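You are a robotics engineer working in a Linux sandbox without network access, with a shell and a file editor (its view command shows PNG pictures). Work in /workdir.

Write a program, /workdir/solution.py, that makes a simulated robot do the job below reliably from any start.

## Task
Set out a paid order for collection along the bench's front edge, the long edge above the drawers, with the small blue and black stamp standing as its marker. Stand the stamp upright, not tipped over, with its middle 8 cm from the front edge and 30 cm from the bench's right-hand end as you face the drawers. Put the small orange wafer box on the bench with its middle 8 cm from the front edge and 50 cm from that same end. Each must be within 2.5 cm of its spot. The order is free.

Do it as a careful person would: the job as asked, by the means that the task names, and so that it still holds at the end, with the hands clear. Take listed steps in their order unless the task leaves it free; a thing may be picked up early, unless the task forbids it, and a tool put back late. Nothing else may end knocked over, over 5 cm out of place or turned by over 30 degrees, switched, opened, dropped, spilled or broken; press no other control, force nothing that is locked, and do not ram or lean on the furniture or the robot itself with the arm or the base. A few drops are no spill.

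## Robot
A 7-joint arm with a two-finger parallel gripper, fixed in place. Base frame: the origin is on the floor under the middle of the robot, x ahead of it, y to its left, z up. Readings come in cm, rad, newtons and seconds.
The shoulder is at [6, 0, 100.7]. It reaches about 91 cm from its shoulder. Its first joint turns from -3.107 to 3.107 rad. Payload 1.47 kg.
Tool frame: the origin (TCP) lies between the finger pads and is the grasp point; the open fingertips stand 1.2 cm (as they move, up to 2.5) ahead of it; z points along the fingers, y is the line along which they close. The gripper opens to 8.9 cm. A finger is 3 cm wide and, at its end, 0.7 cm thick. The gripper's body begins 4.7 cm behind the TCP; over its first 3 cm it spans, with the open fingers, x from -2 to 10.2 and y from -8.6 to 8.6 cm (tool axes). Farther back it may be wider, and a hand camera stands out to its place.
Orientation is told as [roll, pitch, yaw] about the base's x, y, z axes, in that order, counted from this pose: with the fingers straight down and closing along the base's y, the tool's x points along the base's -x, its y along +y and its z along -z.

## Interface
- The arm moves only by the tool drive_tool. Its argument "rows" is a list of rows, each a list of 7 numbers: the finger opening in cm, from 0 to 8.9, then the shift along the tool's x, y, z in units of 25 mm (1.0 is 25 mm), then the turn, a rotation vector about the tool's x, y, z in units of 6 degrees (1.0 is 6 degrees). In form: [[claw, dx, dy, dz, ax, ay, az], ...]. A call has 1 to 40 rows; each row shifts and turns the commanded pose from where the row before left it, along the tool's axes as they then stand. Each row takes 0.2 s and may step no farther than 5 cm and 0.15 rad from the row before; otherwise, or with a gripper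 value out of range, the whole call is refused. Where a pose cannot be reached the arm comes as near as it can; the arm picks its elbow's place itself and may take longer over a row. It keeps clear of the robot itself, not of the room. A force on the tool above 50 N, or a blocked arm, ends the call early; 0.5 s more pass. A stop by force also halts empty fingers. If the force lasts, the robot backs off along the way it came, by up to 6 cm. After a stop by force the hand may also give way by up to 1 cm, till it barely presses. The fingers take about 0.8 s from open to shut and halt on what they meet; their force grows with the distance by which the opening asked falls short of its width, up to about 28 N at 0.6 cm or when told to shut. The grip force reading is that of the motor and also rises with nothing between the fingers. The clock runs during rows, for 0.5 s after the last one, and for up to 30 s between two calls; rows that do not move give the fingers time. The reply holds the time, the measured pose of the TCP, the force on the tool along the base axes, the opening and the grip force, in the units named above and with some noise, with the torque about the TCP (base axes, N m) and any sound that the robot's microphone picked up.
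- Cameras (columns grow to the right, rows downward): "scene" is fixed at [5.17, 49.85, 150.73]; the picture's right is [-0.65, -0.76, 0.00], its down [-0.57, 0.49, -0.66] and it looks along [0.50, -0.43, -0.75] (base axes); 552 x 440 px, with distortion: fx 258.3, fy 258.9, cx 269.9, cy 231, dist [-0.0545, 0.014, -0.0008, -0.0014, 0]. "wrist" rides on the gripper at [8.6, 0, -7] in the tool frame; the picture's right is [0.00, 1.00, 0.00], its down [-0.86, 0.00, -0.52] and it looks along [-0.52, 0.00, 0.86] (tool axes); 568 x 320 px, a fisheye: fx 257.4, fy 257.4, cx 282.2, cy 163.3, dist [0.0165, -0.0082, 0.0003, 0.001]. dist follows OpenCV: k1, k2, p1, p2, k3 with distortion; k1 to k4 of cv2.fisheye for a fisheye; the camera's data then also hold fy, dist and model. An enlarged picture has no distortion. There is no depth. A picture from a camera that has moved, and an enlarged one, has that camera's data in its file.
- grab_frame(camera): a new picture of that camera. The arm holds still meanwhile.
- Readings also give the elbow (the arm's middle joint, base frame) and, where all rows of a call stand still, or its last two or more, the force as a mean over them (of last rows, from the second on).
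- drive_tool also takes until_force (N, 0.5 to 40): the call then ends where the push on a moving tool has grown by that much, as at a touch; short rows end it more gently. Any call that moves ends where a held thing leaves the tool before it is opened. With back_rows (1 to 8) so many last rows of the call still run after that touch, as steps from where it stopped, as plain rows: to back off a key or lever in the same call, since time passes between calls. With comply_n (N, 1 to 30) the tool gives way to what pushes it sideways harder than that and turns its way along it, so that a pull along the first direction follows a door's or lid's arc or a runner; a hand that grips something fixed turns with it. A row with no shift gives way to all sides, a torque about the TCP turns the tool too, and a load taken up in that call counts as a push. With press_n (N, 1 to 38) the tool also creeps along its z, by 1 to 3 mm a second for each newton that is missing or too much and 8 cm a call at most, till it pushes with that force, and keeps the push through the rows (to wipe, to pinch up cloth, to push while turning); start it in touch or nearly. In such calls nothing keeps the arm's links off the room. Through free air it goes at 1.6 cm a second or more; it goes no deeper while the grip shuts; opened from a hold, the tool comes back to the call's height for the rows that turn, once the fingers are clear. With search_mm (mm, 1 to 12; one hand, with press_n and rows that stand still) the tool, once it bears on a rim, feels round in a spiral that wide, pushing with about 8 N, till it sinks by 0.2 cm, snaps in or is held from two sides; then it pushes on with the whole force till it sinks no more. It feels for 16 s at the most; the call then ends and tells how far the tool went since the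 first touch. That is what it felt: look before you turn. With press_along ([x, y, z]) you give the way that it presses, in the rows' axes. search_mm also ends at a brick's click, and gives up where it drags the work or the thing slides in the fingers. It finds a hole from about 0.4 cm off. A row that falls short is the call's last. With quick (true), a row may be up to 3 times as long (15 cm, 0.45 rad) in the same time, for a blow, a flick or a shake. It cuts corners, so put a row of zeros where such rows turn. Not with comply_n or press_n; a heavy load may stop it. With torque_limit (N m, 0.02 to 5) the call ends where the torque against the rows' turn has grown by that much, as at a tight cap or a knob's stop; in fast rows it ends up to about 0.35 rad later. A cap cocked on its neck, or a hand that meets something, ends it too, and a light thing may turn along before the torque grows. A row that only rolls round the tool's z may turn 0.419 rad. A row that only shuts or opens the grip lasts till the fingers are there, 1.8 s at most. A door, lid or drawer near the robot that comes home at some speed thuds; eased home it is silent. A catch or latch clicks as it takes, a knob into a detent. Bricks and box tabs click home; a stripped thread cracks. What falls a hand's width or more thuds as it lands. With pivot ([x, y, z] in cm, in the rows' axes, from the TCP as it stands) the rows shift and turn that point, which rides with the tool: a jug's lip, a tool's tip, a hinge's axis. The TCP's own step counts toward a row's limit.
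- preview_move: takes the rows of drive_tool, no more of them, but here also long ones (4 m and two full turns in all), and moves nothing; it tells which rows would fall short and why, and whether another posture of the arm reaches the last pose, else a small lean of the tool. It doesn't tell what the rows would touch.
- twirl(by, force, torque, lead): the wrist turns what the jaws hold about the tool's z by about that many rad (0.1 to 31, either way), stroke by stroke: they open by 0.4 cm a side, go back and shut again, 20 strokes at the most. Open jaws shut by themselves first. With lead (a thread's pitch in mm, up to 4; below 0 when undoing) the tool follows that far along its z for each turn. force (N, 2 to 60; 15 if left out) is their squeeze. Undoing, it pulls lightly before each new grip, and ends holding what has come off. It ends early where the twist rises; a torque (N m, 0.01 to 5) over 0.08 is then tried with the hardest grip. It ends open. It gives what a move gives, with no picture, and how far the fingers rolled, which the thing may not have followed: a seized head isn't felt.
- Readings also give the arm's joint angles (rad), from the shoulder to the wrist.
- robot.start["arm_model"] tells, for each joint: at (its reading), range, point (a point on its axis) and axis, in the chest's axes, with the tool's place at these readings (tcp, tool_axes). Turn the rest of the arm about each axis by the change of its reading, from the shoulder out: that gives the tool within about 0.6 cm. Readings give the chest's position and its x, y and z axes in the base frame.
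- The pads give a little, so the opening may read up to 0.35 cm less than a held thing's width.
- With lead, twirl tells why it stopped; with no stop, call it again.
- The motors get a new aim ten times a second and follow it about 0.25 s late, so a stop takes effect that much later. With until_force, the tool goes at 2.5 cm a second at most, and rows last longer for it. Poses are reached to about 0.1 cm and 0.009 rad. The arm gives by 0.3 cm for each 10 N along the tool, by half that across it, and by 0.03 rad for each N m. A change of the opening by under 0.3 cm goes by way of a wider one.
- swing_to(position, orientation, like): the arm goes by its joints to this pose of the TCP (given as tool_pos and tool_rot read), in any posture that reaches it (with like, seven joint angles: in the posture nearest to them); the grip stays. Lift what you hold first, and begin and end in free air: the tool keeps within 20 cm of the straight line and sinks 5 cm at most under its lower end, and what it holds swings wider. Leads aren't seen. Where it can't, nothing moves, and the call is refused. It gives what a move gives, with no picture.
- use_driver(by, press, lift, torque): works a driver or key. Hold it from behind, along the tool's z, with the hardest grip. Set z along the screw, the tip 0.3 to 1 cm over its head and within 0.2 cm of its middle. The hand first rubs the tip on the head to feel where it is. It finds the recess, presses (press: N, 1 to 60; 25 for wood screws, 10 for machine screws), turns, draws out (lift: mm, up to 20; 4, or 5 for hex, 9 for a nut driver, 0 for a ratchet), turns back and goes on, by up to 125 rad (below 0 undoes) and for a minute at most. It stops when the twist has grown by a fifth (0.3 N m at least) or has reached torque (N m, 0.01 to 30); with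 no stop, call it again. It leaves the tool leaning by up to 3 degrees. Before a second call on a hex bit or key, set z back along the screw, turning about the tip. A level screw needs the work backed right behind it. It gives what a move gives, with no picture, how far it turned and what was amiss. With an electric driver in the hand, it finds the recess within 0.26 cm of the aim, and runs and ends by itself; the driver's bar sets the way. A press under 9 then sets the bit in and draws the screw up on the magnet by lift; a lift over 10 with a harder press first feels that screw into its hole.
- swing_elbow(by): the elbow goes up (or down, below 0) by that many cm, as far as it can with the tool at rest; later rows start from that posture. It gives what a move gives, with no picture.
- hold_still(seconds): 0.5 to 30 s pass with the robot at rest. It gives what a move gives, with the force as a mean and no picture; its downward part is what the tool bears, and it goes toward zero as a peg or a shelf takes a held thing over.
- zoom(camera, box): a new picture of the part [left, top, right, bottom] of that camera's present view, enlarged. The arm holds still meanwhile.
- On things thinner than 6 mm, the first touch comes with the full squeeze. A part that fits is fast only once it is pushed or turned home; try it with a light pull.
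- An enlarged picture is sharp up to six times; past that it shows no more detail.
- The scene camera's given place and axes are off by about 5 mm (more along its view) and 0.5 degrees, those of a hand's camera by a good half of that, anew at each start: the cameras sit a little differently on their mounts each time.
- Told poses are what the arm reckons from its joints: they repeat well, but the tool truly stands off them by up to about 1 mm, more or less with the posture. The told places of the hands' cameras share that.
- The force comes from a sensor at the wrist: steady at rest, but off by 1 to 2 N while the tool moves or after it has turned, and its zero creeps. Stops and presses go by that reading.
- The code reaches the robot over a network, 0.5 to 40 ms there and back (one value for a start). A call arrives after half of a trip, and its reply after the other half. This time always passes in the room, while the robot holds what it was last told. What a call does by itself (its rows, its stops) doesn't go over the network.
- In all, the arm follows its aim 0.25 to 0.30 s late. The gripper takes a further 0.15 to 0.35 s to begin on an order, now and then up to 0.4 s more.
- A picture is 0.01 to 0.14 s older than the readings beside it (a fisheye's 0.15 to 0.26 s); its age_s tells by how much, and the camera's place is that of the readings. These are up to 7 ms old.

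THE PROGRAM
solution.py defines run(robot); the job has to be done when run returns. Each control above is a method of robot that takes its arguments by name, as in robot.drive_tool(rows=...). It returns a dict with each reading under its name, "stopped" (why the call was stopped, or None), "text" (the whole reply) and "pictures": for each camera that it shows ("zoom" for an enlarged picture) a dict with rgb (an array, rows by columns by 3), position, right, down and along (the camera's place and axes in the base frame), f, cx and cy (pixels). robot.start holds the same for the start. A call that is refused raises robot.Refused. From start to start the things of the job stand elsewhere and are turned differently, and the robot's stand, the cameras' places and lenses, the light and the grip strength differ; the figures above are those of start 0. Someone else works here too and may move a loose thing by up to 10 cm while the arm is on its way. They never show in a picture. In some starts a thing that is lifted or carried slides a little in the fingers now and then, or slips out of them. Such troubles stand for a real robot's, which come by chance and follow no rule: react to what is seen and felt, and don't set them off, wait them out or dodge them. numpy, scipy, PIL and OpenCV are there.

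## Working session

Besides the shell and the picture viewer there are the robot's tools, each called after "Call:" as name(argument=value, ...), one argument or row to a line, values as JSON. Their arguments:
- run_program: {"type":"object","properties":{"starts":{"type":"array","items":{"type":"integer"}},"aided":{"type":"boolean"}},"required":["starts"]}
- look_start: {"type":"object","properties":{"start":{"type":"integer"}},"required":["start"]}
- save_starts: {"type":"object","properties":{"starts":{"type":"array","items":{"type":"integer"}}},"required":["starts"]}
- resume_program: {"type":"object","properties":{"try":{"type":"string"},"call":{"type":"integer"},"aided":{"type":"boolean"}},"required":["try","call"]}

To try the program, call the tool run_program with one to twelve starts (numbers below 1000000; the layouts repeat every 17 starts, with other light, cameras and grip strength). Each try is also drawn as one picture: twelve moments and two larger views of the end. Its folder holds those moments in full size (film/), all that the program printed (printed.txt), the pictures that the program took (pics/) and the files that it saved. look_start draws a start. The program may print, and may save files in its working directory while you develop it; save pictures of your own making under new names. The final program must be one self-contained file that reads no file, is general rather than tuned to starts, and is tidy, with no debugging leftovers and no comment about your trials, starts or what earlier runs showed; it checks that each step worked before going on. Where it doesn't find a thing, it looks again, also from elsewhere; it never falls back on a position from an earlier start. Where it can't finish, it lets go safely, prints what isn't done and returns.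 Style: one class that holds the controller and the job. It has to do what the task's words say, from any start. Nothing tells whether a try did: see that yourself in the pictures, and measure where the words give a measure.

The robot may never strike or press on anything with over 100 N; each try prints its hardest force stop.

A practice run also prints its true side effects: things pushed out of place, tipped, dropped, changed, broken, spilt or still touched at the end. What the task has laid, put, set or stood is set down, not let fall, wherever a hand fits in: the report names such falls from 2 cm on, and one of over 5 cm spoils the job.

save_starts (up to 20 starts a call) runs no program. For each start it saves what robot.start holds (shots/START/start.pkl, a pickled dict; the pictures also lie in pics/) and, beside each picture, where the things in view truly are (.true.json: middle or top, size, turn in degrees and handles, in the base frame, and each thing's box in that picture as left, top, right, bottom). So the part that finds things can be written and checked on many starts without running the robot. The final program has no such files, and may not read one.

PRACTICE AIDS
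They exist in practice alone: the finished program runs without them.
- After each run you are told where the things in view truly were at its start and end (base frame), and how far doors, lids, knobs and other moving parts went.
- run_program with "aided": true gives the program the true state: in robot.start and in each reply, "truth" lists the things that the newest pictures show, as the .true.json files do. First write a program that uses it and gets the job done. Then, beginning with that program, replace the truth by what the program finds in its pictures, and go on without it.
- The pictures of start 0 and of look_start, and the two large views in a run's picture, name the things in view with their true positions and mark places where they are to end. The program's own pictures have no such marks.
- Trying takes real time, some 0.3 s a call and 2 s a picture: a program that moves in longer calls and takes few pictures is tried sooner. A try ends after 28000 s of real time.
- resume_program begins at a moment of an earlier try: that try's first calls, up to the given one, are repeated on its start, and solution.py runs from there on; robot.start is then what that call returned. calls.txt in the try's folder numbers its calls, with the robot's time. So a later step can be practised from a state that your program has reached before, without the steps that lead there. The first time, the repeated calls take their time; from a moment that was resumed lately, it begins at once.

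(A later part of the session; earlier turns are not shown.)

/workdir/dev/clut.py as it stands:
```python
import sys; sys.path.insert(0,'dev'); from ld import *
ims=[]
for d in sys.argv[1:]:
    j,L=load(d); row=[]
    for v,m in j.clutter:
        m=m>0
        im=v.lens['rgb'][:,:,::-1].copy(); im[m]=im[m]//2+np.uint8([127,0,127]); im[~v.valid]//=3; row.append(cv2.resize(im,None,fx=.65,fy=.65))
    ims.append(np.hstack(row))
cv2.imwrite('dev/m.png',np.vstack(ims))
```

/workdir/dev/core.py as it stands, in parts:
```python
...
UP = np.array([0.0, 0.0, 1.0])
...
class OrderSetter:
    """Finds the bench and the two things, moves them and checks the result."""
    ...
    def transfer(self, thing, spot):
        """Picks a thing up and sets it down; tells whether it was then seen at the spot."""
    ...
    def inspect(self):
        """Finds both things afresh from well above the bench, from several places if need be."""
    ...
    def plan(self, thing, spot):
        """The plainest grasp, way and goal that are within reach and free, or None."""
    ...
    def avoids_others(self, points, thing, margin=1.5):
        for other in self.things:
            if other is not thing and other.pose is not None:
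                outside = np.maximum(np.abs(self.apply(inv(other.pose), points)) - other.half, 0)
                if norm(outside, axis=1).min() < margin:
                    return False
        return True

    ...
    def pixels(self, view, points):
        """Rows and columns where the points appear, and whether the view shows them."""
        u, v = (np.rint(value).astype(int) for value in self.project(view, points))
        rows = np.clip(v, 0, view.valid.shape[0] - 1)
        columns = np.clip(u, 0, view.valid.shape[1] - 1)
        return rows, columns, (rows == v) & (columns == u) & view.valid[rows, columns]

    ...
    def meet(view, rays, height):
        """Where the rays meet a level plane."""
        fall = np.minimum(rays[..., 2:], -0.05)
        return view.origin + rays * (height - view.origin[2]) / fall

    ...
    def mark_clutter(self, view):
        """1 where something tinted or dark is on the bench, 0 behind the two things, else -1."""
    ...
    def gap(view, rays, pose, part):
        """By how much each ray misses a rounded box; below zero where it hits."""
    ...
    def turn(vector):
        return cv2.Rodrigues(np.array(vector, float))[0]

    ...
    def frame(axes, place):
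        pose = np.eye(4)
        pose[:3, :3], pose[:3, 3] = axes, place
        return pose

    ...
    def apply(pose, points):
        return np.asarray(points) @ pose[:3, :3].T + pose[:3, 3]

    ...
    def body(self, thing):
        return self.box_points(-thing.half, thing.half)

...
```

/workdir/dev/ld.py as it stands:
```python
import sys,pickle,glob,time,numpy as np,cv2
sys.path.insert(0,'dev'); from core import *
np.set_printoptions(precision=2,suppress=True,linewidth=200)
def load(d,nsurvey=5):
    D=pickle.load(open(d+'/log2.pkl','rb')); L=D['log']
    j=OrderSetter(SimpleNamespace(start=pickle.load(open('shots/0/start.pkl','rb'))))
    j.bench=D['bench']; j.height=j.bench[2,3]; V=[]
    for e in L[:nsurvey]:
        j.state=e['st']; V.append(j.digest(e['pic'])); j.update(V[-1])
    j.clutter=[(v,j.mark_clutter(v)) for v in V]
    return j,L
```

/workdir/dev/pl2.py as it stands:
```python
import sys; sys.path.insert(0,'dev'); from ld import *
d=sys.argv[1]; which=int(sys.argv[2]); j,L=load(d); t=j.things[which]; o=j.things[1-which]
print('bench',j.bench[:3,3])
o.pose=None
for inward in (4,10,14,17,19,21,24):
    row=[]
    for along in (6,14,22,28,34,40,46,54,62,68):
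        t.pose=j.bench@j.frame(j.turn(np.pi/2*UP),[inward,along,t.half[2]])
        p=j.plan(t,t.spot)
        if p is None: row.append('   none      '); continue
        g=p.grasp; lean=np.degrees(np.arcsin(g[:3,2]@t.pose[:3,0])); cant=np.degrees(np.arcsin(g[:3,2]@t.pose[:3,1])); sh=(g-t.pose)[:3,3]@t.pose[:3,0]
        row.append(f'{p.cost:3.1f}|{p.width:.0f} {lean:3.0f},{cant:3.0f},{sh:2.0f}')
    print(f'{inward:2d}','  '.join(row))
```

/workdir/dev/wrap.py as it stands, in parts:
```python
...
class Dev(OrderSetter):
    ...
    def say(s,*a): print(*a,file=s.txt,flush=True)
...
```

View /workdir/dev/m.png

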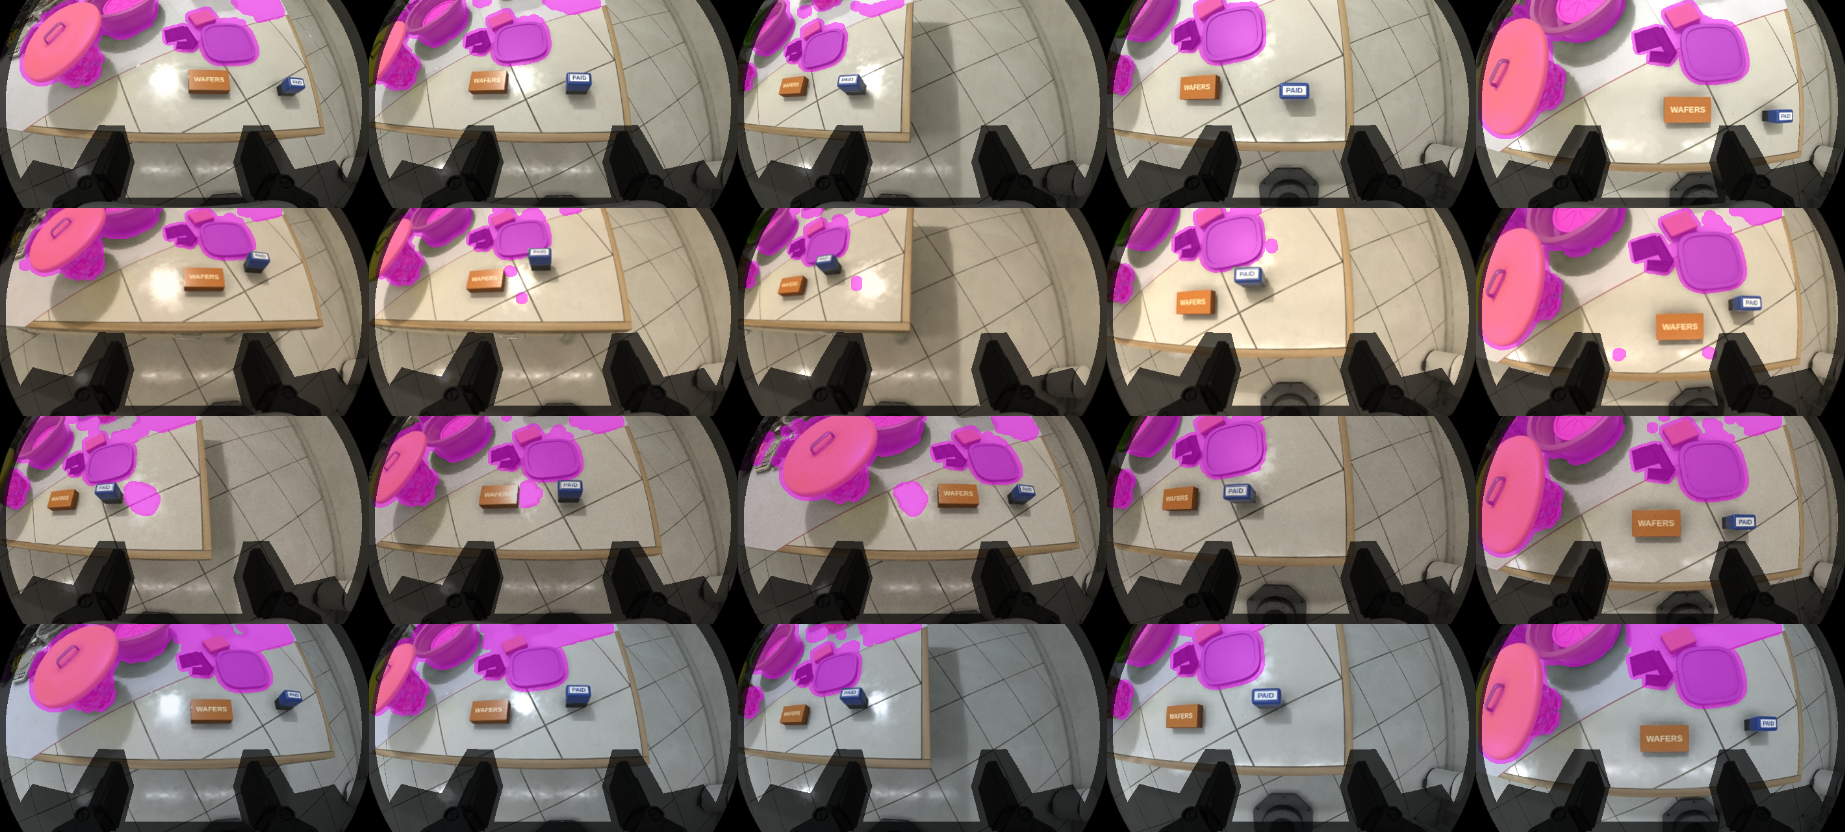

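```bash
cd /workdir && cat > /tmp/e.py <<'E'
import sys; sys.path.insert(0,'dev'); from ed import ed
ed(('''        """A cost for the points that the survey shows against clutter and never in the clear."""
        marks = []
        for view, marked in self.clutter:
            rows, columns, valid = self.pixels(view, points)
            marks.append(marked[rows, columns] * valid)
        count = np.count_nonzero((np.sum(marks, axis=0) >= 2) & (np.min(marks, axis=0) >= 0))
        return 0.5 * np.sqrt(count)
''','''        """A cost for the points that lie on clutter in every survey view that shows them.

        A faint tint is taken for something flat, so it counts only close to the bench.
        """
        low = points[:, 2] < self.height + FLAT
        shown = np.zeros(len(points))
        covered = np.zeros(len(points))
        for view, bold, faint in self.clutter:
            rows, columns, valid = self.pixels(view, points)
            shown += valid
            covered += valid & (bold[rows, columns] | faint[rows, columns] & low)
        count = np.count_nonzero((shown >= 2) & (covered == shown))
        return 0.5 * np.sqrt(count)
'''),
('''    def mark_clutter(self, view):
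        """1 where something tinted or dark is on the bench, 0 behind the two things, else -1."""
        shown = view.valid.copy()
        for thing in self.things:
            if thing.pose is not None:
                shown &= self.gap(view, view.rays, thing.pose, ((0, 0, 0), thing.half, 0)) > 0.8
        below = self.apply(inv(self.bench), self.meet(view, view.rays, self.height))
        tinted = (np.hypot(view.red, view.blue) > 0.2) | (view.blue - view.red > 0.09)
        mask = (tinted | (view.light < -1.0)) & shown & (below[..., :2].min(axis=2) > 3.5)
        mask = cv2.morphologyEx(np.uint8(mask), cv2.MORPH_OPEN, np.ones((5, 5), np.uint8))
        mask = cv2.dilate(mask, cv2.getStructuringElement(cv2.MORPH_ELLIPSE, (13, 13))) > 0
        return np.select([mask, shown], [1, -1], 0)
''','''    def clutter_masks(self, view):
        """Yields where the bench shows bold colours and where faint ones, the two things aside."""
        below = self.apply(inv(self.bench), self.meet(view, view.rays, self.height))
        region = view.valid & (below[..., :2].min(axis=2) > 3.5)
        for thing in self.things:
            if thing.pose is not None:
                region &= self.gap(view, view.rays, thing.pose, ((0, 0, 0), thing.half, 0)) > 1.2
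        tint = np.hypot(view.red, view.blue)
        for mask in ((tint > 0.2) | (view.light < -1.0), tint > 0.07):
            mask = cv2.morphologyEx(np.uint8(mask & region), cv2.MORPH_OPEN, np.ones((5, 5)))
            yield cv2.dilate(mask, cv2.getStructuringElement(cv2.MORPH_ELLIPSE, (13, 13))) > 0
'''),
('(view, self.mark_clutter(view))','(view, *self.clutter_masks(view))'),
('# (view, marks of the other things on the bench)','# survey views, each with its masks of the other things'))
E
python /tmp/e.py && sed -i 's/(v,j.mark_clutter(v))/(v,*j.clutter_masks(v))/' dev/ld.py && sed -i 's/for v,m in j.clutter:/for v,_,m in j.clutter:/' dev/clut.py && python dev/clut.py runs/006_start104 runs/006_start105 runs/006_start108 runs/006_start102
python dev/pl2.py runs/006_start104 0; python dev/pl2.py runs/006_start104 1
```

```text
bench [ 54.57 -16.56  79.52]
bench [ 54.57 -16.56  79.52]Traceback (most recent call last):
  File "/workdir/dev/pl2.py", line 9, in <module>
    p=j.plan(t,t.spot)
  File "/workdir/dev/core.py", line 328, in plan
    cost += self.crowding(self.apply(grasp, self.hand))
            ~~~~~~~~~~~~~^^^^^^^^^^^^^^^^^^^^^^^^^^^^^^
  File "/workdir/dev/core.py", line 443, in crowding
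    low = points[:, 2] < self.height + FLAT
                                       ^^^^
NameError: name 'FLAT' is not defined
Traceback (most recent call last):
  File "/workdir/dev/pl2.py", line 9, in <module>
    p=j.plan(t,t.spot)
  File "/workdir/dev/core.py", line 328, in plan
    cost += self.crowding(self.apply(grasp, self.hand))
            ~~~~~~~~~~~~~^^^^^^^^^^^^^^^^^^^^^^^^^^^^^^
  File "/workdir/dev/core.py", line 443, in crowding
    low = points[:, 2] < self.height + FLAT
                                       ^^^^
NameError: name 'FLAT' is not defined
```

View /workdir/dev/m.png

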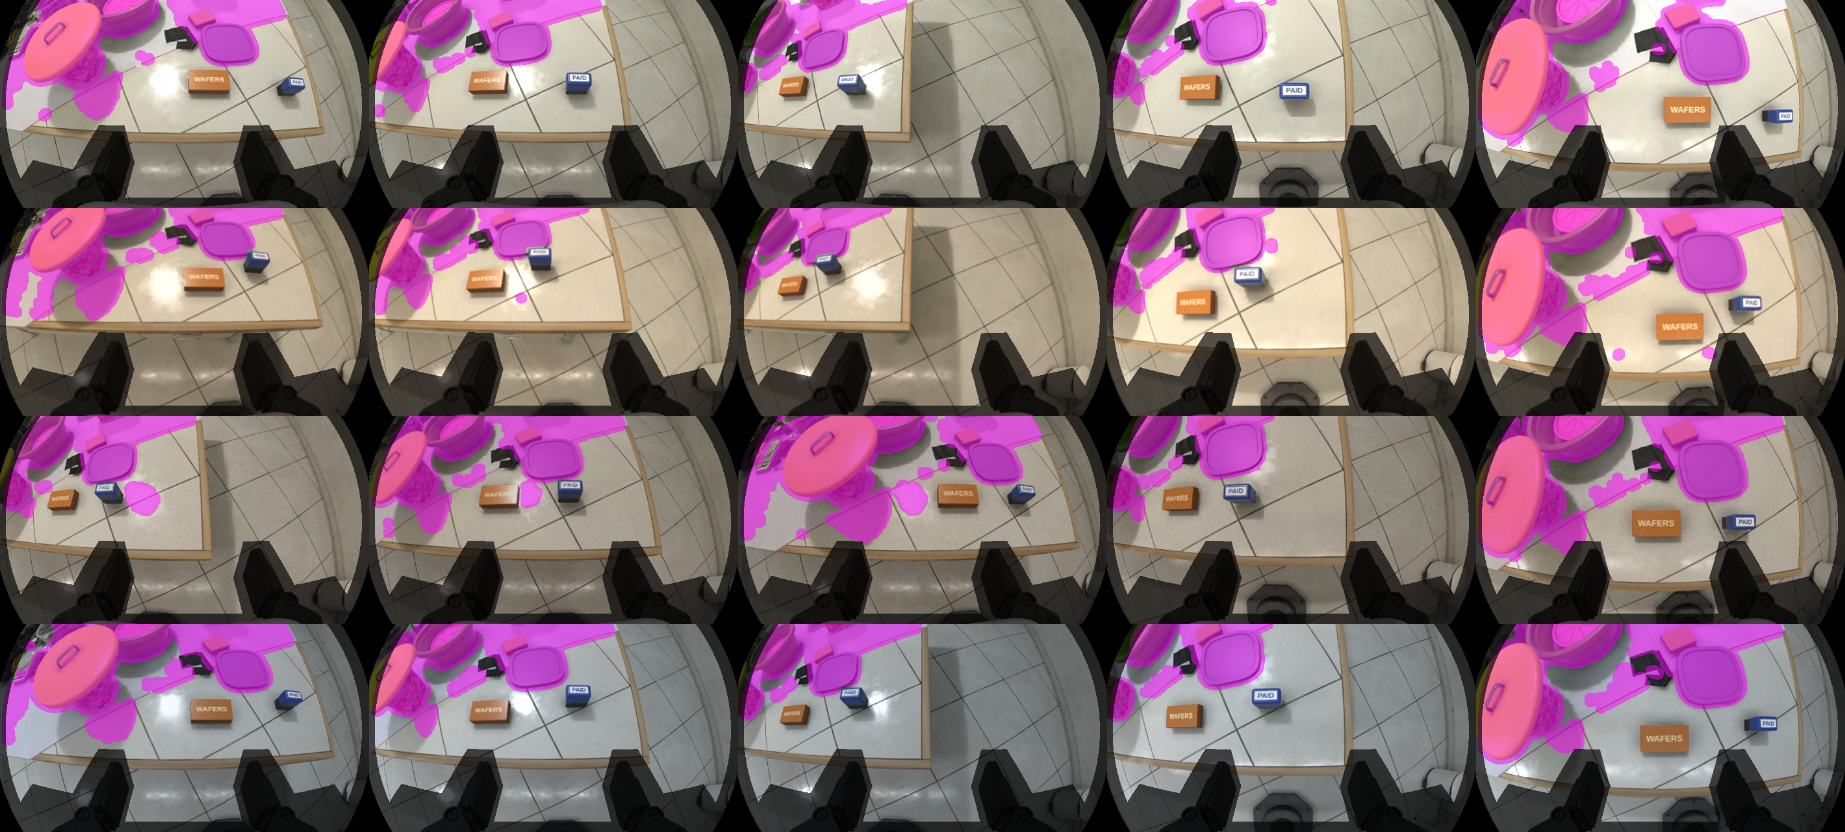

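```bash
cd /workdir && cat > /tmp/e.py <<'E'
import sys; sys.path.insert(0,'dev'); from ed import ed
ed(('''        tint = np.hypot(view.red, view.blue)
        for mask in ((tint > 0.2) | (view.light < -1.0), tint > 0.07):
''','''        bold = (np.hypot(view.red, view.blue) > 0.2) | (view.light < -1.0)
        for mask in (bold, view.blue - view.red > 0.09):
'''),
('''STEEPEST = 1.0 ''','''FLAT = 2.2              # height of the lowest clutter that the fingertips can meet
STEEPEST = 1.0 '''))
E
python /tmp/e.py; python dev/pl2.py runs/006_start104 0; python dev/pl2.py runs/006_start104 1;  python dev/pl2.py runs/006_start108 0
```

```text
bench [ 54.57 -16.56  79.52]
 4 0.8|6  15,  0, 0  0.8|6  15,  0, 0  0.8|6  15,  0, 0  0.9|6  10,  0, 0  0.8|6  10,  0, 0  0.8|6  10,  0, 0  0.8|6  10,  0, 0  0.8|6  10,  0, 0  1.2|6  30, -0, 0  1.1|6  25,  0, 0
10 0.8|6  15,  0, 0  0.8|6  15,  0, 0  0.8|6  15,  0, 0  0.9|6  10,  0, 0  0.8|6  10,  0, 0  0.8|6  10,  0, 0  0.8|6  10,  0, 0  1.0|6  20,  0, 0  1.3|6  40,  0, 0  1.4|6  45, -0, 0
14 0.8|6  15,  0, 0  0.8|6  15,  0, 0  0.8|6  15,  0, 0  0.9|6  15,  0, 0  0.8|6  10,  0, 0  0.8|6  10,  0, 0  0.8|6  10,  0, 0  1.0|6  20,  0, 0  1.3|6  40,  0, 0  3.2|6  40,  0,-2
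17 0.8|6  15,  0, 0  0.8|6  15,  0, 0  0.8|6  15,  0, 0  1.1|6  30, -0, 0  1.5|6  10, -7, 0  0.8|6  10,  0, 0  1.0|6  20,  0, 0  1.3|6  40,  0, 0  1.5|6  50,  0, 0  5.3|6  55, -4,-2
19 0.8|6  15,  0, 0  0.8|6  15,  0, 0  0.8|6  15,  0, 0  1.5|6  15, -7, 0  1.5|6  10, -7, 0  1.5|6  10, -7, 0  1.6|6  25,  0,-3  1.6|6  55,  0, 0  2.2|6  55, -4, 0  6.3|6  40,-11,-2
21 1.0|6   0,  0, 0  0.8|6  15,  0, 0  0.8|6  15,  0, 0  1.5|6  15, -7, 0  1.5|6  10, -7, 0  1.5|6  10, -7, 0  2.8|6  30, -6, 0  2.6|6  40,-11, 0  3.0|6  35,-12,-2     none      
24 1.5|6  10, -7, 0  1.5|6  15, -7, 0  1.5|6  15, -7, 0  1.5|6  15, -7, 0  1.5|6  10, -7, 0  2.0|6  15, -7,-3  4.2|6  40, -6, 0  4.2|6  45,-10, 0     none           none      
bench [ 54.57 -16.56  79.52]
 4 0.3|3   0,  0, 0  0.4|3   0,  0, 0  0.4|3   0,  0, 0  0.4|3   0,  0, 0  0.4|3   0,  0, 0  0.4|3   0,  0, 0  0.4|3   0,  0, 0  0.4|3   0,  0, 0  0.5|6   0,  0, 0  0.8|3  20,  0, 0
10 0.3|3   0,  0, 0  0.4|3   0,  0, 0  0.4|3   0,  0, 0  0.4|3   0,  0, 0  0.4|3   0,  0, 0  0.4|3   0,  0, 0  0.4|3   0,  0, 0  0.9|3  25,  0, 0  1.0|6  -0,-30, 0  1.4|3  55,  0, 0
14 0.4|3   0,  0, 0  0.4|3   0,  0, 0  0.4|3   0,  0, 0  0.4|3   0,  0, 0  0.4|3   0,  0, 0  0.4|3   0,  0, 0  0.4|3   0,  0, 0  0.9|3  25,  0, 0  1.2|3  45, -0, 0  2.9|6  -0,-45, 0
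17 0.4|3   0,  0, 0  0.4|3   0,  0, 0  0.4|3   0,  0, 0  0.4|3   0,  0, 0  0.4|3   0,  0, 0  0.5|3   5, -0, 0  0.8|3  20,  0, 0  1.1|3  40,  0, 0  1.2|3  45, -0, 0  4.8|6   0,-55, 0
19 0.4|3   0,  0, 0  0.4|3   0,  0, 0  0.4|3   0,  0, 0  0.4|3   0,  0, 0  0.4|3   0,  0, 0  0.6|3  10,  0, 0  1.0|6  -0,-30, 0  1.4|6   0,-50, 0  1.9|3  45, -5, 0  5.9|6   0,-55, 0
21 0.4|3  -5,  0, 0  0.4|3   0,  0, 0  0.4|3   0,  0, 0  0.5|3   5, -0, 0  0.6|6  -0, -5, 0  0.8|3  25,  0, 0  1.3|6  -0,-45, 0  1.5|6   0,-55, 0  3.4|3  55, -8, 0  7.5|6   8,-55, 0
24 0.7|6  -0,-10, 0  0.6|6  -0, -5, 0  0.6|6  -0, -5, 0  0.7|6  -0,-10, 0  0.7|6  -0,-10, 0  1.4|3  20, -7, 0  1.9|6  -0,-35, 0  1.3|6  -0,-45, 0  4.5|6   0,-55, 0     none      
bench [ 54.16 -26.87  79.35]
 4 0.8|6  15,  0, 0  0.8|6  15,  0, 0  0.8|6  15,  0, 0  0.8|6  15,  0, 0  0.9|6  15,  0, 0  0.9|6  15,  0, 0  0.9|6  15,  0, 0  1.0|6  20,  0, 0  0.9|6  15,  0, 0  1.2|6  30, -0, 0
10 0.8|6  15,  0, 0  0.8|6  15,  0, 0  0.8|6  15,  0, 0  0.8|6  15,  0, 0  0.8|6  15,  0, 0  0.9|6  15,  0, 0  0.9|6  15,  0, 0  1.1|6  25,  0, 0  1.4|6  45, -0, 0  1.2|6  35,  0, 0
14 0.8|6  15,  0, 0  0.8|6  15,  0, 0  0.8|6  15,  0, 0  0.8|6  15,  0, 0  0.8|6  15,  0, 0  0.9|6  15,  0, 0  0.9|6  15,  0, 0  1.1|6  25,  0, 0  1.4|6  45, -0, 0  2.6|6  55,  0,-2
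17 1.1|6 -15, -0, 0  0.8|6  15,  0, 0  0.8|6  15,  0, 0  1.1|6  30, -0, 0  1.5|6  15, -7, 0  0.9|6  15,  0, 0  0.9|6  15,  0, 0  1.3|6  35,  0, 0  1.3|6  40,  0, 0  3.4|6  40,  0,-2
19 1.1|6 -15, -0, 0  0.8|6  15,  0, 0  0.8|6  15,  0, 0  1.5|6  15, -7, 0  1.5|6  15, -7, 0  1.5|6  15, -7, 0  1.5|6  45, -0, 0  1.9|6  35, -6, 0  2.5|6  40, -6,-2  3.4|6  40,  0,-2
21 1.1|6 -15, -0, 0  1.1|6 -15, -0, 0  0.8|6  15,  0, 0  1.5|6  15, -7, 0  1.5|6  15, -7, 0  1.5|6  15, -7, 0  2.9|6  25,  0, 0  2.5|6  30,-13, 0  3.0|6  50,  0, 0  4.1|6  40, -6,-2
24 1.8|6 -15, -7, 0  1.8|6 -35, -6, 0  1.5|6  15, -7, 0  1.5|6  15, -7, 0  1.5|6  15, -7, 0  1.8|6  20, -7, 0  3.9|6  30, -6,-3  4.1|6  50, -5, 0  4.6|6  55, -8, 0  5.7|6  40,-11,-2
```

```bash
cd /workdir && ls shots shots/0 shots/0/pics && python - <<'E'
import json,glob
for s in range(17):
    fs=sorted(glob.glob(f'shots/{s}/pics/*scene*.true.json'))
    if not fs: continue
    T=json.load(open(fs[0]))
    T=T if isinstance(T,list) else T.get('things',T)
    g=lambda n:[x for x in T if n in x['name']][0]
    c=g('bench corner'); c=c.get('top') or c.get('centre')
    print(s,c,[(n,round(g(n)['centre'][0]-c[0]+10,1),round(g(n)['centre'][1]-c[1]+37,1),g(n)['yaw']) for n in ('wafer','stamp')])
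E
```

```text
shots:
0
1
10
11
12
13
14
15
16
17
18
19
2
3
4
5
6
7
8
9

shots/0:
pics
start.pkl

shots/0/pics:
000_scene.json
000_scene.png
000_scene.true.json
000_wrist.json
000_wrist.png
000_wrist.true.json
0 [64.0, 15.0, 80.0] [('wafer', 14.9, 44.7, -90.0), ('stamp', 18.0, 20.8, -90.0)]
1 [69.0, 10.0, 80.0] [('wafer', 3.6, 41.0, -90.0), ('stamp', 19.9, 8.3, -90.0)]
2 [64.0, 20.0, 80.0] [('wafer', 16.0, 40.2, -90.0), ('stamp', 14.2, 15.6, -90.0)]
3 [69.0, 20.0, 80.0] [('wafer', 14.1, 41.5, -90.0), ('stamp', 19.2, 25.5, -90.0)]
4 [64.0, 20.0, 80.0] [('wafer', 2.5, 46.0, -90.0), ('stamp', 16.0, 7.3, -90.0)]
5 [64.0, 10.0, 80.0] [('wafer', 15.8, 52.9, -90.0), ('stamp', 17.5, 16.5, -90.0)]
6 [64.0, 10.0, 80.0] [('wafer', 17.0, 47.1, -90.0), ('stamp', 17.0, 27.8, -90.0)]
7 [69.0, 10.0, 80.0] [('wafer', 3.1, 41.5, -90.0), ('stamp', 17.1, 7.2, -90.0)]
8 [59.0, 10.0, 80.0] [('wafer', 13.7, 42.5, -90.0), ('stamp', 17.3, 17.0, -90.0)]
9 [64.0, 20.0, 80.0] [('wafer', 2.6, 40.8, -90.0), ('stamp', 14.6, 21.7, -90.0)]
10 [64.0, 15.0, 80.0] [('wafer', 3.1, 41.2, -90.0), ('stamp', 18.7, 21.6, -90.0)]
11 [64.0, 15.0, 80.0] [('wafer', 16.6, 48.1, -90.0), ('stamp', 15.0, 14.8, -90.0)]
12 [64.0, 10.0, 80.0] [('wafer', 11.6, 36.0, -90.0), ('stamp', 16.3, 19.6, -90.0)]
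13 [64.0, 20.0, 80.0] [('wafer', 2.3, 53.5, -90.0), ('stamp', 19.4, 15.2, -90.0)]
14 [64.0, 10.0, 80.0] [('wafer', 11.9, 43.3, -90.0), ('stamp', 14.0, 21.9, -90.0)]
15 [64.0, 20.0, 80.0] [('wafer', 2.3, 38.1, -90.0), ('stamp', 16.7, 7.3, -90.0)]
16 [64.0, 10.0, 80.0] [('wafer', 17.2, 58.9, -90.0), ('stamp', 18.3, 25.6, -90.0)]
```

```bash
cd /workdir && cat > dev/extra_tip.py <<'E'
    forced=None
    def goals(s,t,spot):
        if s.forced is None: return super().goals(t,spot)
        axes=s.forced
        goal=s.frame(axes,s.apply(s.bench,[*spot,np.abs(axes[2])@t.half]))
        return [(0,goal)] if s.avoids_others(s.apply(goal,s.body(t)),t) else []
    def put(s,t,spot,axes):
        s.forced=axes
        ok=OrderSetter.plan(s,t,spot) is not None
        if ok: s.say('MISCHIEF',t.name,spot,s.d(s.frame(axes,[0,0,0]))); print('MISCHIEF',t.name,spot,axes[:,2].round(2),axes[:,0].round(2)); s.transfer(t,spot)
        s.forced=None; t.tried=[]
        return ok
    def mischief(s):
        rng=np.random.default_rng(int(s.robot.start['pictures']['wrist']['rgb'].astype(int).sum()))
        s.case(rng); s.say('MISCHIEF DONE'); print('MISCHIEF DONE',s.state['clock']); s.inspect()
    def case(s,rng):
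        t=s.things[1]; h=rng.uniform(0,2*np.pi); broad=rng.random()<0.7
        spot=np.array([rng.uniform(7,15),rng.uniform(14,30)]).round(1)
        def ax(h,flip):
            # top points along heading h
            return s.turn(h*UP)@s.turn([0,np.pi/2,0])@s.turn((np.pi/2*broad+np.pi*flip)*UP)
        print('want heading',np.degrees(h).round(),'broad',broad)
        if any(s.put(t,spot,ax(h,f)) for f in (0,1)): return
        for h0 in (np.pi,2.4,3.9,np.pi/2,-np.pi/2):
            if any(s.put(t,spot,ax(h0,f)) for f in (0,1)): break
        s.inspect()
        any(s.put(t,spot,ax(h,f)) for f in (0,1))
E
cat > dev/build.py <<'E'
import sys
w=open('dev/wrap.py').read(); ex=''.join(open(f).read() for f in sys.argv[1:])
open('solution.py','w').write(open('dev/core.py').read()+w.replace('#EXTRA\n',ex))
E
python dev/build.py dev/extra_tip.py && python -c "import solution" && cat > dev/pl3.py <<'E'
import sys; sys.path.insert(0,'dev'); from ld import *
d=sys.argv[1]; j,L=load(d); t=j.things[1]; o=j.things[0]
if len(sys.argv)>2: j.bench[0,3]+=float(sys.argv[2]); j.clutter=[]
print('bench',j.bench[:3,3])
o.pose=j.bench@j.frame(j.turn(np.pi/2*UP),[8,50,1.5])
for spot in ((8,30),(16,20),(18,30)):
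  for broad in (1,0):
    row=[]
    for h in np.radians(np.arange(0,360,30)):
        axes=j.turn(h*UP)@j.turn([0,np.pi/2,0])@j.turn((np.pi/2*broad)*UP)
        t.pose=j.frame(axes,j.apply(j.bench,[*spot,np.abs(axes[2])@t.half])); t0=time.time()
        p=j.plan(t,t.spot); s='none'
        if p:
            s=f'{p.cost:.1f}'
            if p.goal[2,2]<.9:
                t.pose=p.goal; q=j.plan(t,t.spot); s+='>'+('none' if q is None else f'{q.cost:.1f}'+('' if q.goal[2,2]>.9 else 'L'))
        row.append(f'{s:9}')
    print(spot,broad,' '.join(row))
E
python dev/pl3.py runs/006_start104; python dev/pl3.py runs/006_start105
```

```text
bench [ 54.57 -16.56  79.52]
(8, 30) 1 3.7>1.5   3.8>1.7   2.7       2.0       1.6       1.7       2.0       2.0       1.5       1.4       1.4       2.6      
(8, 30) 0 3.5>1.2   3.6>1.3   2.5       1.3       1.3       1.3       1.3       1.4       1.2       1.2       1.1       2.4      
(16, 20) 1 3.8>1.6   3.8>1.6   3.8>1.6   1.5       1.6       1.7       2.0       1.6       1.5       1.4       2.6       3.7>1.5  
(16, 20) 0 3.5>1.3   3.5>1.3   3.5>1.3   1.3       1.3       1.2       1.3       1.3       1.2       1.1       2.4       3.4>1.2  
(18, 30) 1 3.7>1.6   3.7>1.6   4.4>1.6   2.2       2.1       1.7       2.0       2.0       1.5       1.9       2.7       4.2>1.5  
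(18, 30) 0 3.5>1.3   3.5>1.3   3.5>1.3   1.9       1.8       1.3       1.3       1.4       1.2       1.7       2.4       3.4>1.2  
bench [ 59.37 -16.62  79.85]
(8, 30) 1 3.7>1.6   3.7>1.6   3.7>1.6   2.7       1.6       1.7       2.0       2.0       1.5       1.4       2.0       3.7>1.5  
(8, 30) 0 3.5>1.3   3.5>1.3   3.5>1.3   2.0       1.3       1.3       1.3       1.4       1.3       1.3       1.9       3.5>1.3  
(16, 20) 1 3.8>1.6   3.7>1.6   3.7>1.6   2.2       1.6       1.7       2.0       1.6       1.5       1.4       3.7>1.5   3.7>1.5  
(16, 20) 0 3.6>1.3   3.6>1.3   3.5>1.3   1.9       1.3       1.3       1.3       1.3       1.3       1.3       3.4>1.3   3.5>1.3  
(18, 30) 1 3.9>1.6   3.9>1.6   3.9>1.6   4.3>1.6   2.1       1.7       2.0       2.0       1.5       2.1       3.9>1.5   4.3>1.6  
(18, 30) 0 3.7>1.3   3.7>1.3   3.7>1.3   4.1>1.3   1.5       1.3       1.3       1.4       1.3       2.0       3.8>1.3   3.6>1.3  
```

Call:
run_program(
  starts=[1,3,5,8,12,16],
  aided=true,
)

```text
start 1: the program ran to its end; ended at 85 s after 57 calls; force stops 0; side effects: none; picture: runs/007_start1/film.png
truly, at the start (base frame, cm): self-inking stamp middle [78.9, -18.7, 83.6], turned -90.0 degrees; bench corner top [69.0, 10.0, 80.0], turned -90.0 degrees; wafer box middle [62.6, 14.0, 81.5], turned -90.0 degrees
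truly, at the end (base frame, cm): self-inking stamp middle [67.0, 3.0, 83.6], turned -89.0 degrees; bench corner top [69.0, 10.0, 80.0], turned -90.0 degrees; wafer box middle [66.8, 23.1, 81.5], turned -90.0 degrees; loose canister lid middle [90.3, 5.5, 80.6], turned -82.0 degrees; black strap middle [90.6, 18.7, 80.4], its own corners [[97.1, 18.8, 80.1], [95.9, 21.5, 80.1], [87.2, 22.4, 80.3], [89.9, 22.2, 80.5]], 90% lying open; small black cloth middle [93.3, 22.7, 80.2], its own corners [[89.5, 25.4, 80.1], [91.4, 18.9, 80.5], [97.2, 19.9, 80.3], [95.2, 26.6, 80.3]], 100% lying open; sponge middle [100.0, 13.6, 81.2]
truly, parts that move: second tool cabinet drawer slides from 0 (shut) to 455 (open) mm: 0 at the start, 0 to 0 on the way, 0 at the end
bench [ 58.84 -26.91  80.24] 0.26
want heading 292.0 broad True
MISCHIEF DONE 23.1
The wafer box is set out, 0.3 cm from its spot.
The stamp is set out, 0.1 cm from its spot.

start 3: the program ran to its end; ended at 80 s after 55 calls; force stops 0; side effects: none; picture: runs/007_start3/film.png
truly, at the start (base frame, cm): self-inking stamp middle [78.2, 8.5, 83.6], turned -90.0 degrees; bench corner top [69.0, 20.0, 80.0], turned -90.0 degrees; wafer box middle [73.1, 24.5, 81.5], turned -90.0 degrees
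truly, at the end (base frame, cm): self-inking stamp middle [67.3, 13.3, 83.6], turned -90.0 degrees; bench corner top [69.0, 20.0, 80.0], turned -90.0 degrees; wafer box middle [67.3, 33.0, 81.5], turned -90.0 degrees; loose canister lid middle [90.3, 15.5, 80.6], turned -82.0 degrees; black strap middle [90.6, 28.6, 80.4], its own corners [[97.1, 28.8, 80.1], [95.9, 31.5, 80.1], [87.2, 32.4, 80.3], [90.0, 32.2, 80.5]], 90% lying open; small black cloth middle [93.3, 32.7, 80.2], its own corners [[89.5, 35.4, 80.1], [91.4, 28.9, 80.5], [97.2, 29.9, 80.3], [95.2, 36.6, 80.3]], 100% lying open; sponge middle [100.0, 23.6, 81.2]
truly, parts that move: second tool cabinet drawer slides from 0 (shut) to 455 (open) mm: 0 at the start, 0 to 0 on the way, 0 at the end
bench [ 58.91 -16.83  80.21] -0.09
want heading 135.0 broad True
MISCHIEF DONE 21.3
The wafer box is set out, 0.4 cm from its spot.
The stamp is set out, 0.3 cm from its spot.

start 5: the program ran to its end; ended at 175 s after 107 calls; force stops 0; side effects: none; picture: runs/007_start5/film.png
truly, at the start (base frame, cm): self-inking stamp middle [71.5, -10.5, 83.6], turned -90.0 degrees; bench corner top [64.0, 10.0, 80.0], turned -90.0 degrees; wafer box middle [69.8, 25.9, 81.5], turned -90.0 degrees
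truly, at the end (base frame, cm): self-inking stamp middle [63.1, 3.2, 83.6], turned -90.0 degrees; bench corner top [64.0, 10.0, 80.0], turned -90.0 degrees; wafer box middle [63.5, 23.1, 81.5], turned -87.0 degrees; loose canister lid middle [85.3, 5.5, 80.6], turned -82.0 degrees; black strap middle [85.9, 18.6, 80.4], its own corners [[92.1, 18.8, 80.1], [90.9, 21.5, 80.1], [83.2, 22.5, 80.3], [85.9, 21.8, 80.5]], 88% lying open; small black cloth middle [88.3, 22.7, 80.2], its own corners [[84.5, 25.4, 80.1], [86.4, 18.9, 80.5], [92.2, 19.9, 80.3], [90.2, 26.6, 80.3]], 100% lying open; sponge middle [95.0, 13.6, 81.2]
bench [ 55.13 -26.34  80.74] -0.17
want heading 299.0 broad False
MISCHIEF stamp [ 8.3 15. ] [-1.  0.  0.] [-0.  0. -1.]
The stamp was not where the hand aimed; aiming again.
The stamp was not where the hand aimed; aiming again.
The stamp was not where the hand aimed; aiming again.
MISCHIEF DONE 71.7
The wafer box was not where the hand aimed; aiming again.
The fingers did not shut squarely on the wafer box.
The wafer box is set out, 1.0 cm from its spot.
The stamp is set out, 0.6 cm from its spot.

start 8: the program ran to its end; ended at 106 s after 73 calls; force stops 0; side effects: none; picture: runs/007_start8/film.png
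truly, at the start (base frame, cm): self-inking stamp middle [66.3, -10.0, 83.6], turned -90.0 degrees; bench corner top [59.0, 10.0, 80.0], turned -90.0 degrees; wafer box middle [62.7, 15.5, 81.5], turned -90.0 degrees
truly, at the end (base frame, cm): self-inking stamp middle [57.4, 3.0, 83.6], turned -91.0 degrees; bench corner top [59.0, 10.0, 80.0], turned -90.0 degrees; wafer box middle [57.6, 23.1, 81.5], turned -90.0 degrees; loose canister lid middle [80.3, 5.5, 80.6], turned -82.0 degrees; black strap middle [80.6, 18.6, 80.4], its own corners [[87.1, 18.8, 80.1], [85.9, 21.5, 80.1], [77.2, 22.4, 80.3], [80.0, 22.2, 80.5]], 90% lying open; small black cloth middle [83.3, 22.7, 80.2], its own corners [[79.5, 25.4, 80.1], [81.4, 18.9, 80.5], [87.2, 19.9, 80.3], [85.2, 26.6, 80.3]], 100% lying open; sponge middle [90.0, 13.6, 81.2]
truly, parts that move: second tool cabinet drawer slides from 0 (shut) to 455 (open) mm: 0 at the start, 0 to 0 on the way, 0 at the end
bench [ 49.32 -26.81  79.73] -0.19
want heading 208.0 broad True
MISCHIEF DONE 21.5
The stamp slipped or was stopped on the way; setting it down.
The wafer box is set out, 0.5 cm from its spot.
The stamp is set out, 0.2 cm from its spot.

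start 12: the program ran to its end; ended at 84 s after 57 calls; force stops 0; side effects: none; picture: runs/007_start12/film.png
truly, at the start (base frame, cm): self-inking stamp middle [70.3, -7.4, 83.6], turned -90.0 degrees; bench corner top [64.0, 10.0, 80.0], turned -90.0 degrees; wafer box middle [65.6, 9.0, 81.5], turned -90.0 degrees
truly, at the end (base frame, cm): self-inking stamp middle [62.2, 3.4, 83.6], turned -91.0 degrees; bench corner top [64.0, 10.0, 80.0], turned -90.0 degrees; wafer box middle [62.0, 23.1, 81.5], turned -90.0 degrees; loose canister lid middle [85.3, 5.5, 80.6], turned -82.0 degrees; black strap middle [85.6, 18.7, 80.4], its own corners [[92.1, 18.8, 80.1], [90.9, 21.5, 80.1], [82.2, 22.4, 80.3], [84.9, 22.2, 80.5]], 90% lying open; small black cloth middle [88.3, 22.7, 80.2], its own corners [[84.5, 25.4, 80.1], [86.4, 18.9, 80.5], [92.2, 19.9, 80.3], [90.2, 26.6, 80.3]], 100% lying open; sponge middle [95.0, 13.6, 81.2]
truly, parts that move: top tool cabinet drawer slides from 0 (shut) to 455 (open) mm: 0 at the start, 0 to 0 on the way, 0 at the end; second tool cabinet drawer slides from 0 (shut) to 455 (open) mm: 0 at the start, 0 to 0 on the way, 0 at the end
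bench [ 54.09 -26.61  79.6 ] -0.09
want heading 237.0 broad False
MISCHIEF DONE 20.0
The wafer box is set out, 0.1 cm from its spot.
The stamp is set out, 0.3 cm from its spot.

start 16: the program ran to its end; ended at 108 s after 73 calls; force stops 0; side effects: none; picture: runs/007_start16/film.png
truly, at the start (base frame, cm): self-inking stamp middle [72.3, -1.4, 83.6], turned -90.0 degrees; bench corner top [64.0, 10.0, 80.0], turned -90.0 degrees; wafer box middle [71.2, 31.9, 81.5], turned -90.0 degrees
truly, at the end (base frame, cm): self-inking stamp middle [62.0, 3.1, 83.6], turned -90.0 degrees; bench corner top [64.0, 10.0, 80.0], turned -90.0 degrees; wafer box middle [62.6, 23.3, 81.5], turned -90.0 degrees; loose canister lid middle [85.3, 5.5, 80.6], turned -82.0 degrees; black strap middle [85.6, 18.6, 80.4], its own corners [[92.1, 18.8, 80.1], [90.9, 21.5, 80.1], [82.2, 22.4, 80.3], [85.0, 22.2, 80.5]], 90% lying open; small black cloth middle [88.3, 22.7, 80.2], its own corners [[84.5, 25.4, 80.1], [86.4, 18.9, 80.5], [92.2, 19.9, 80.3], [90.2, 26.6, 80.3]], 100% lying open; sponge middle [95.0, 13.6, 81.2]
truly, parts that move: top tool cabinet drawer slides from 0 (shut) to 455 (open) mm: 0 at the start, 0 to 0 on the way, 0 at the end; second tool cabinet drawer slides from 0 (shut) to 455 (open) mm: 0 at the start, 0 to 0 on the way, 0 at the end
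bench [ 54.02 -26.79  80.09] -0.48
want heading 113.0 broad False
MISCHIEF stamp [11.5 27.5] [-0.38  0.92  0.  ] [-0.  0. -1.]
The stamp slipped or was stopped on the way; setting it down.
MISCHIEF DONE 45.0
The wafer box is set out, 0.2 cm from its spot.
The stamp is set out, 0.4 cm from its spot.
```

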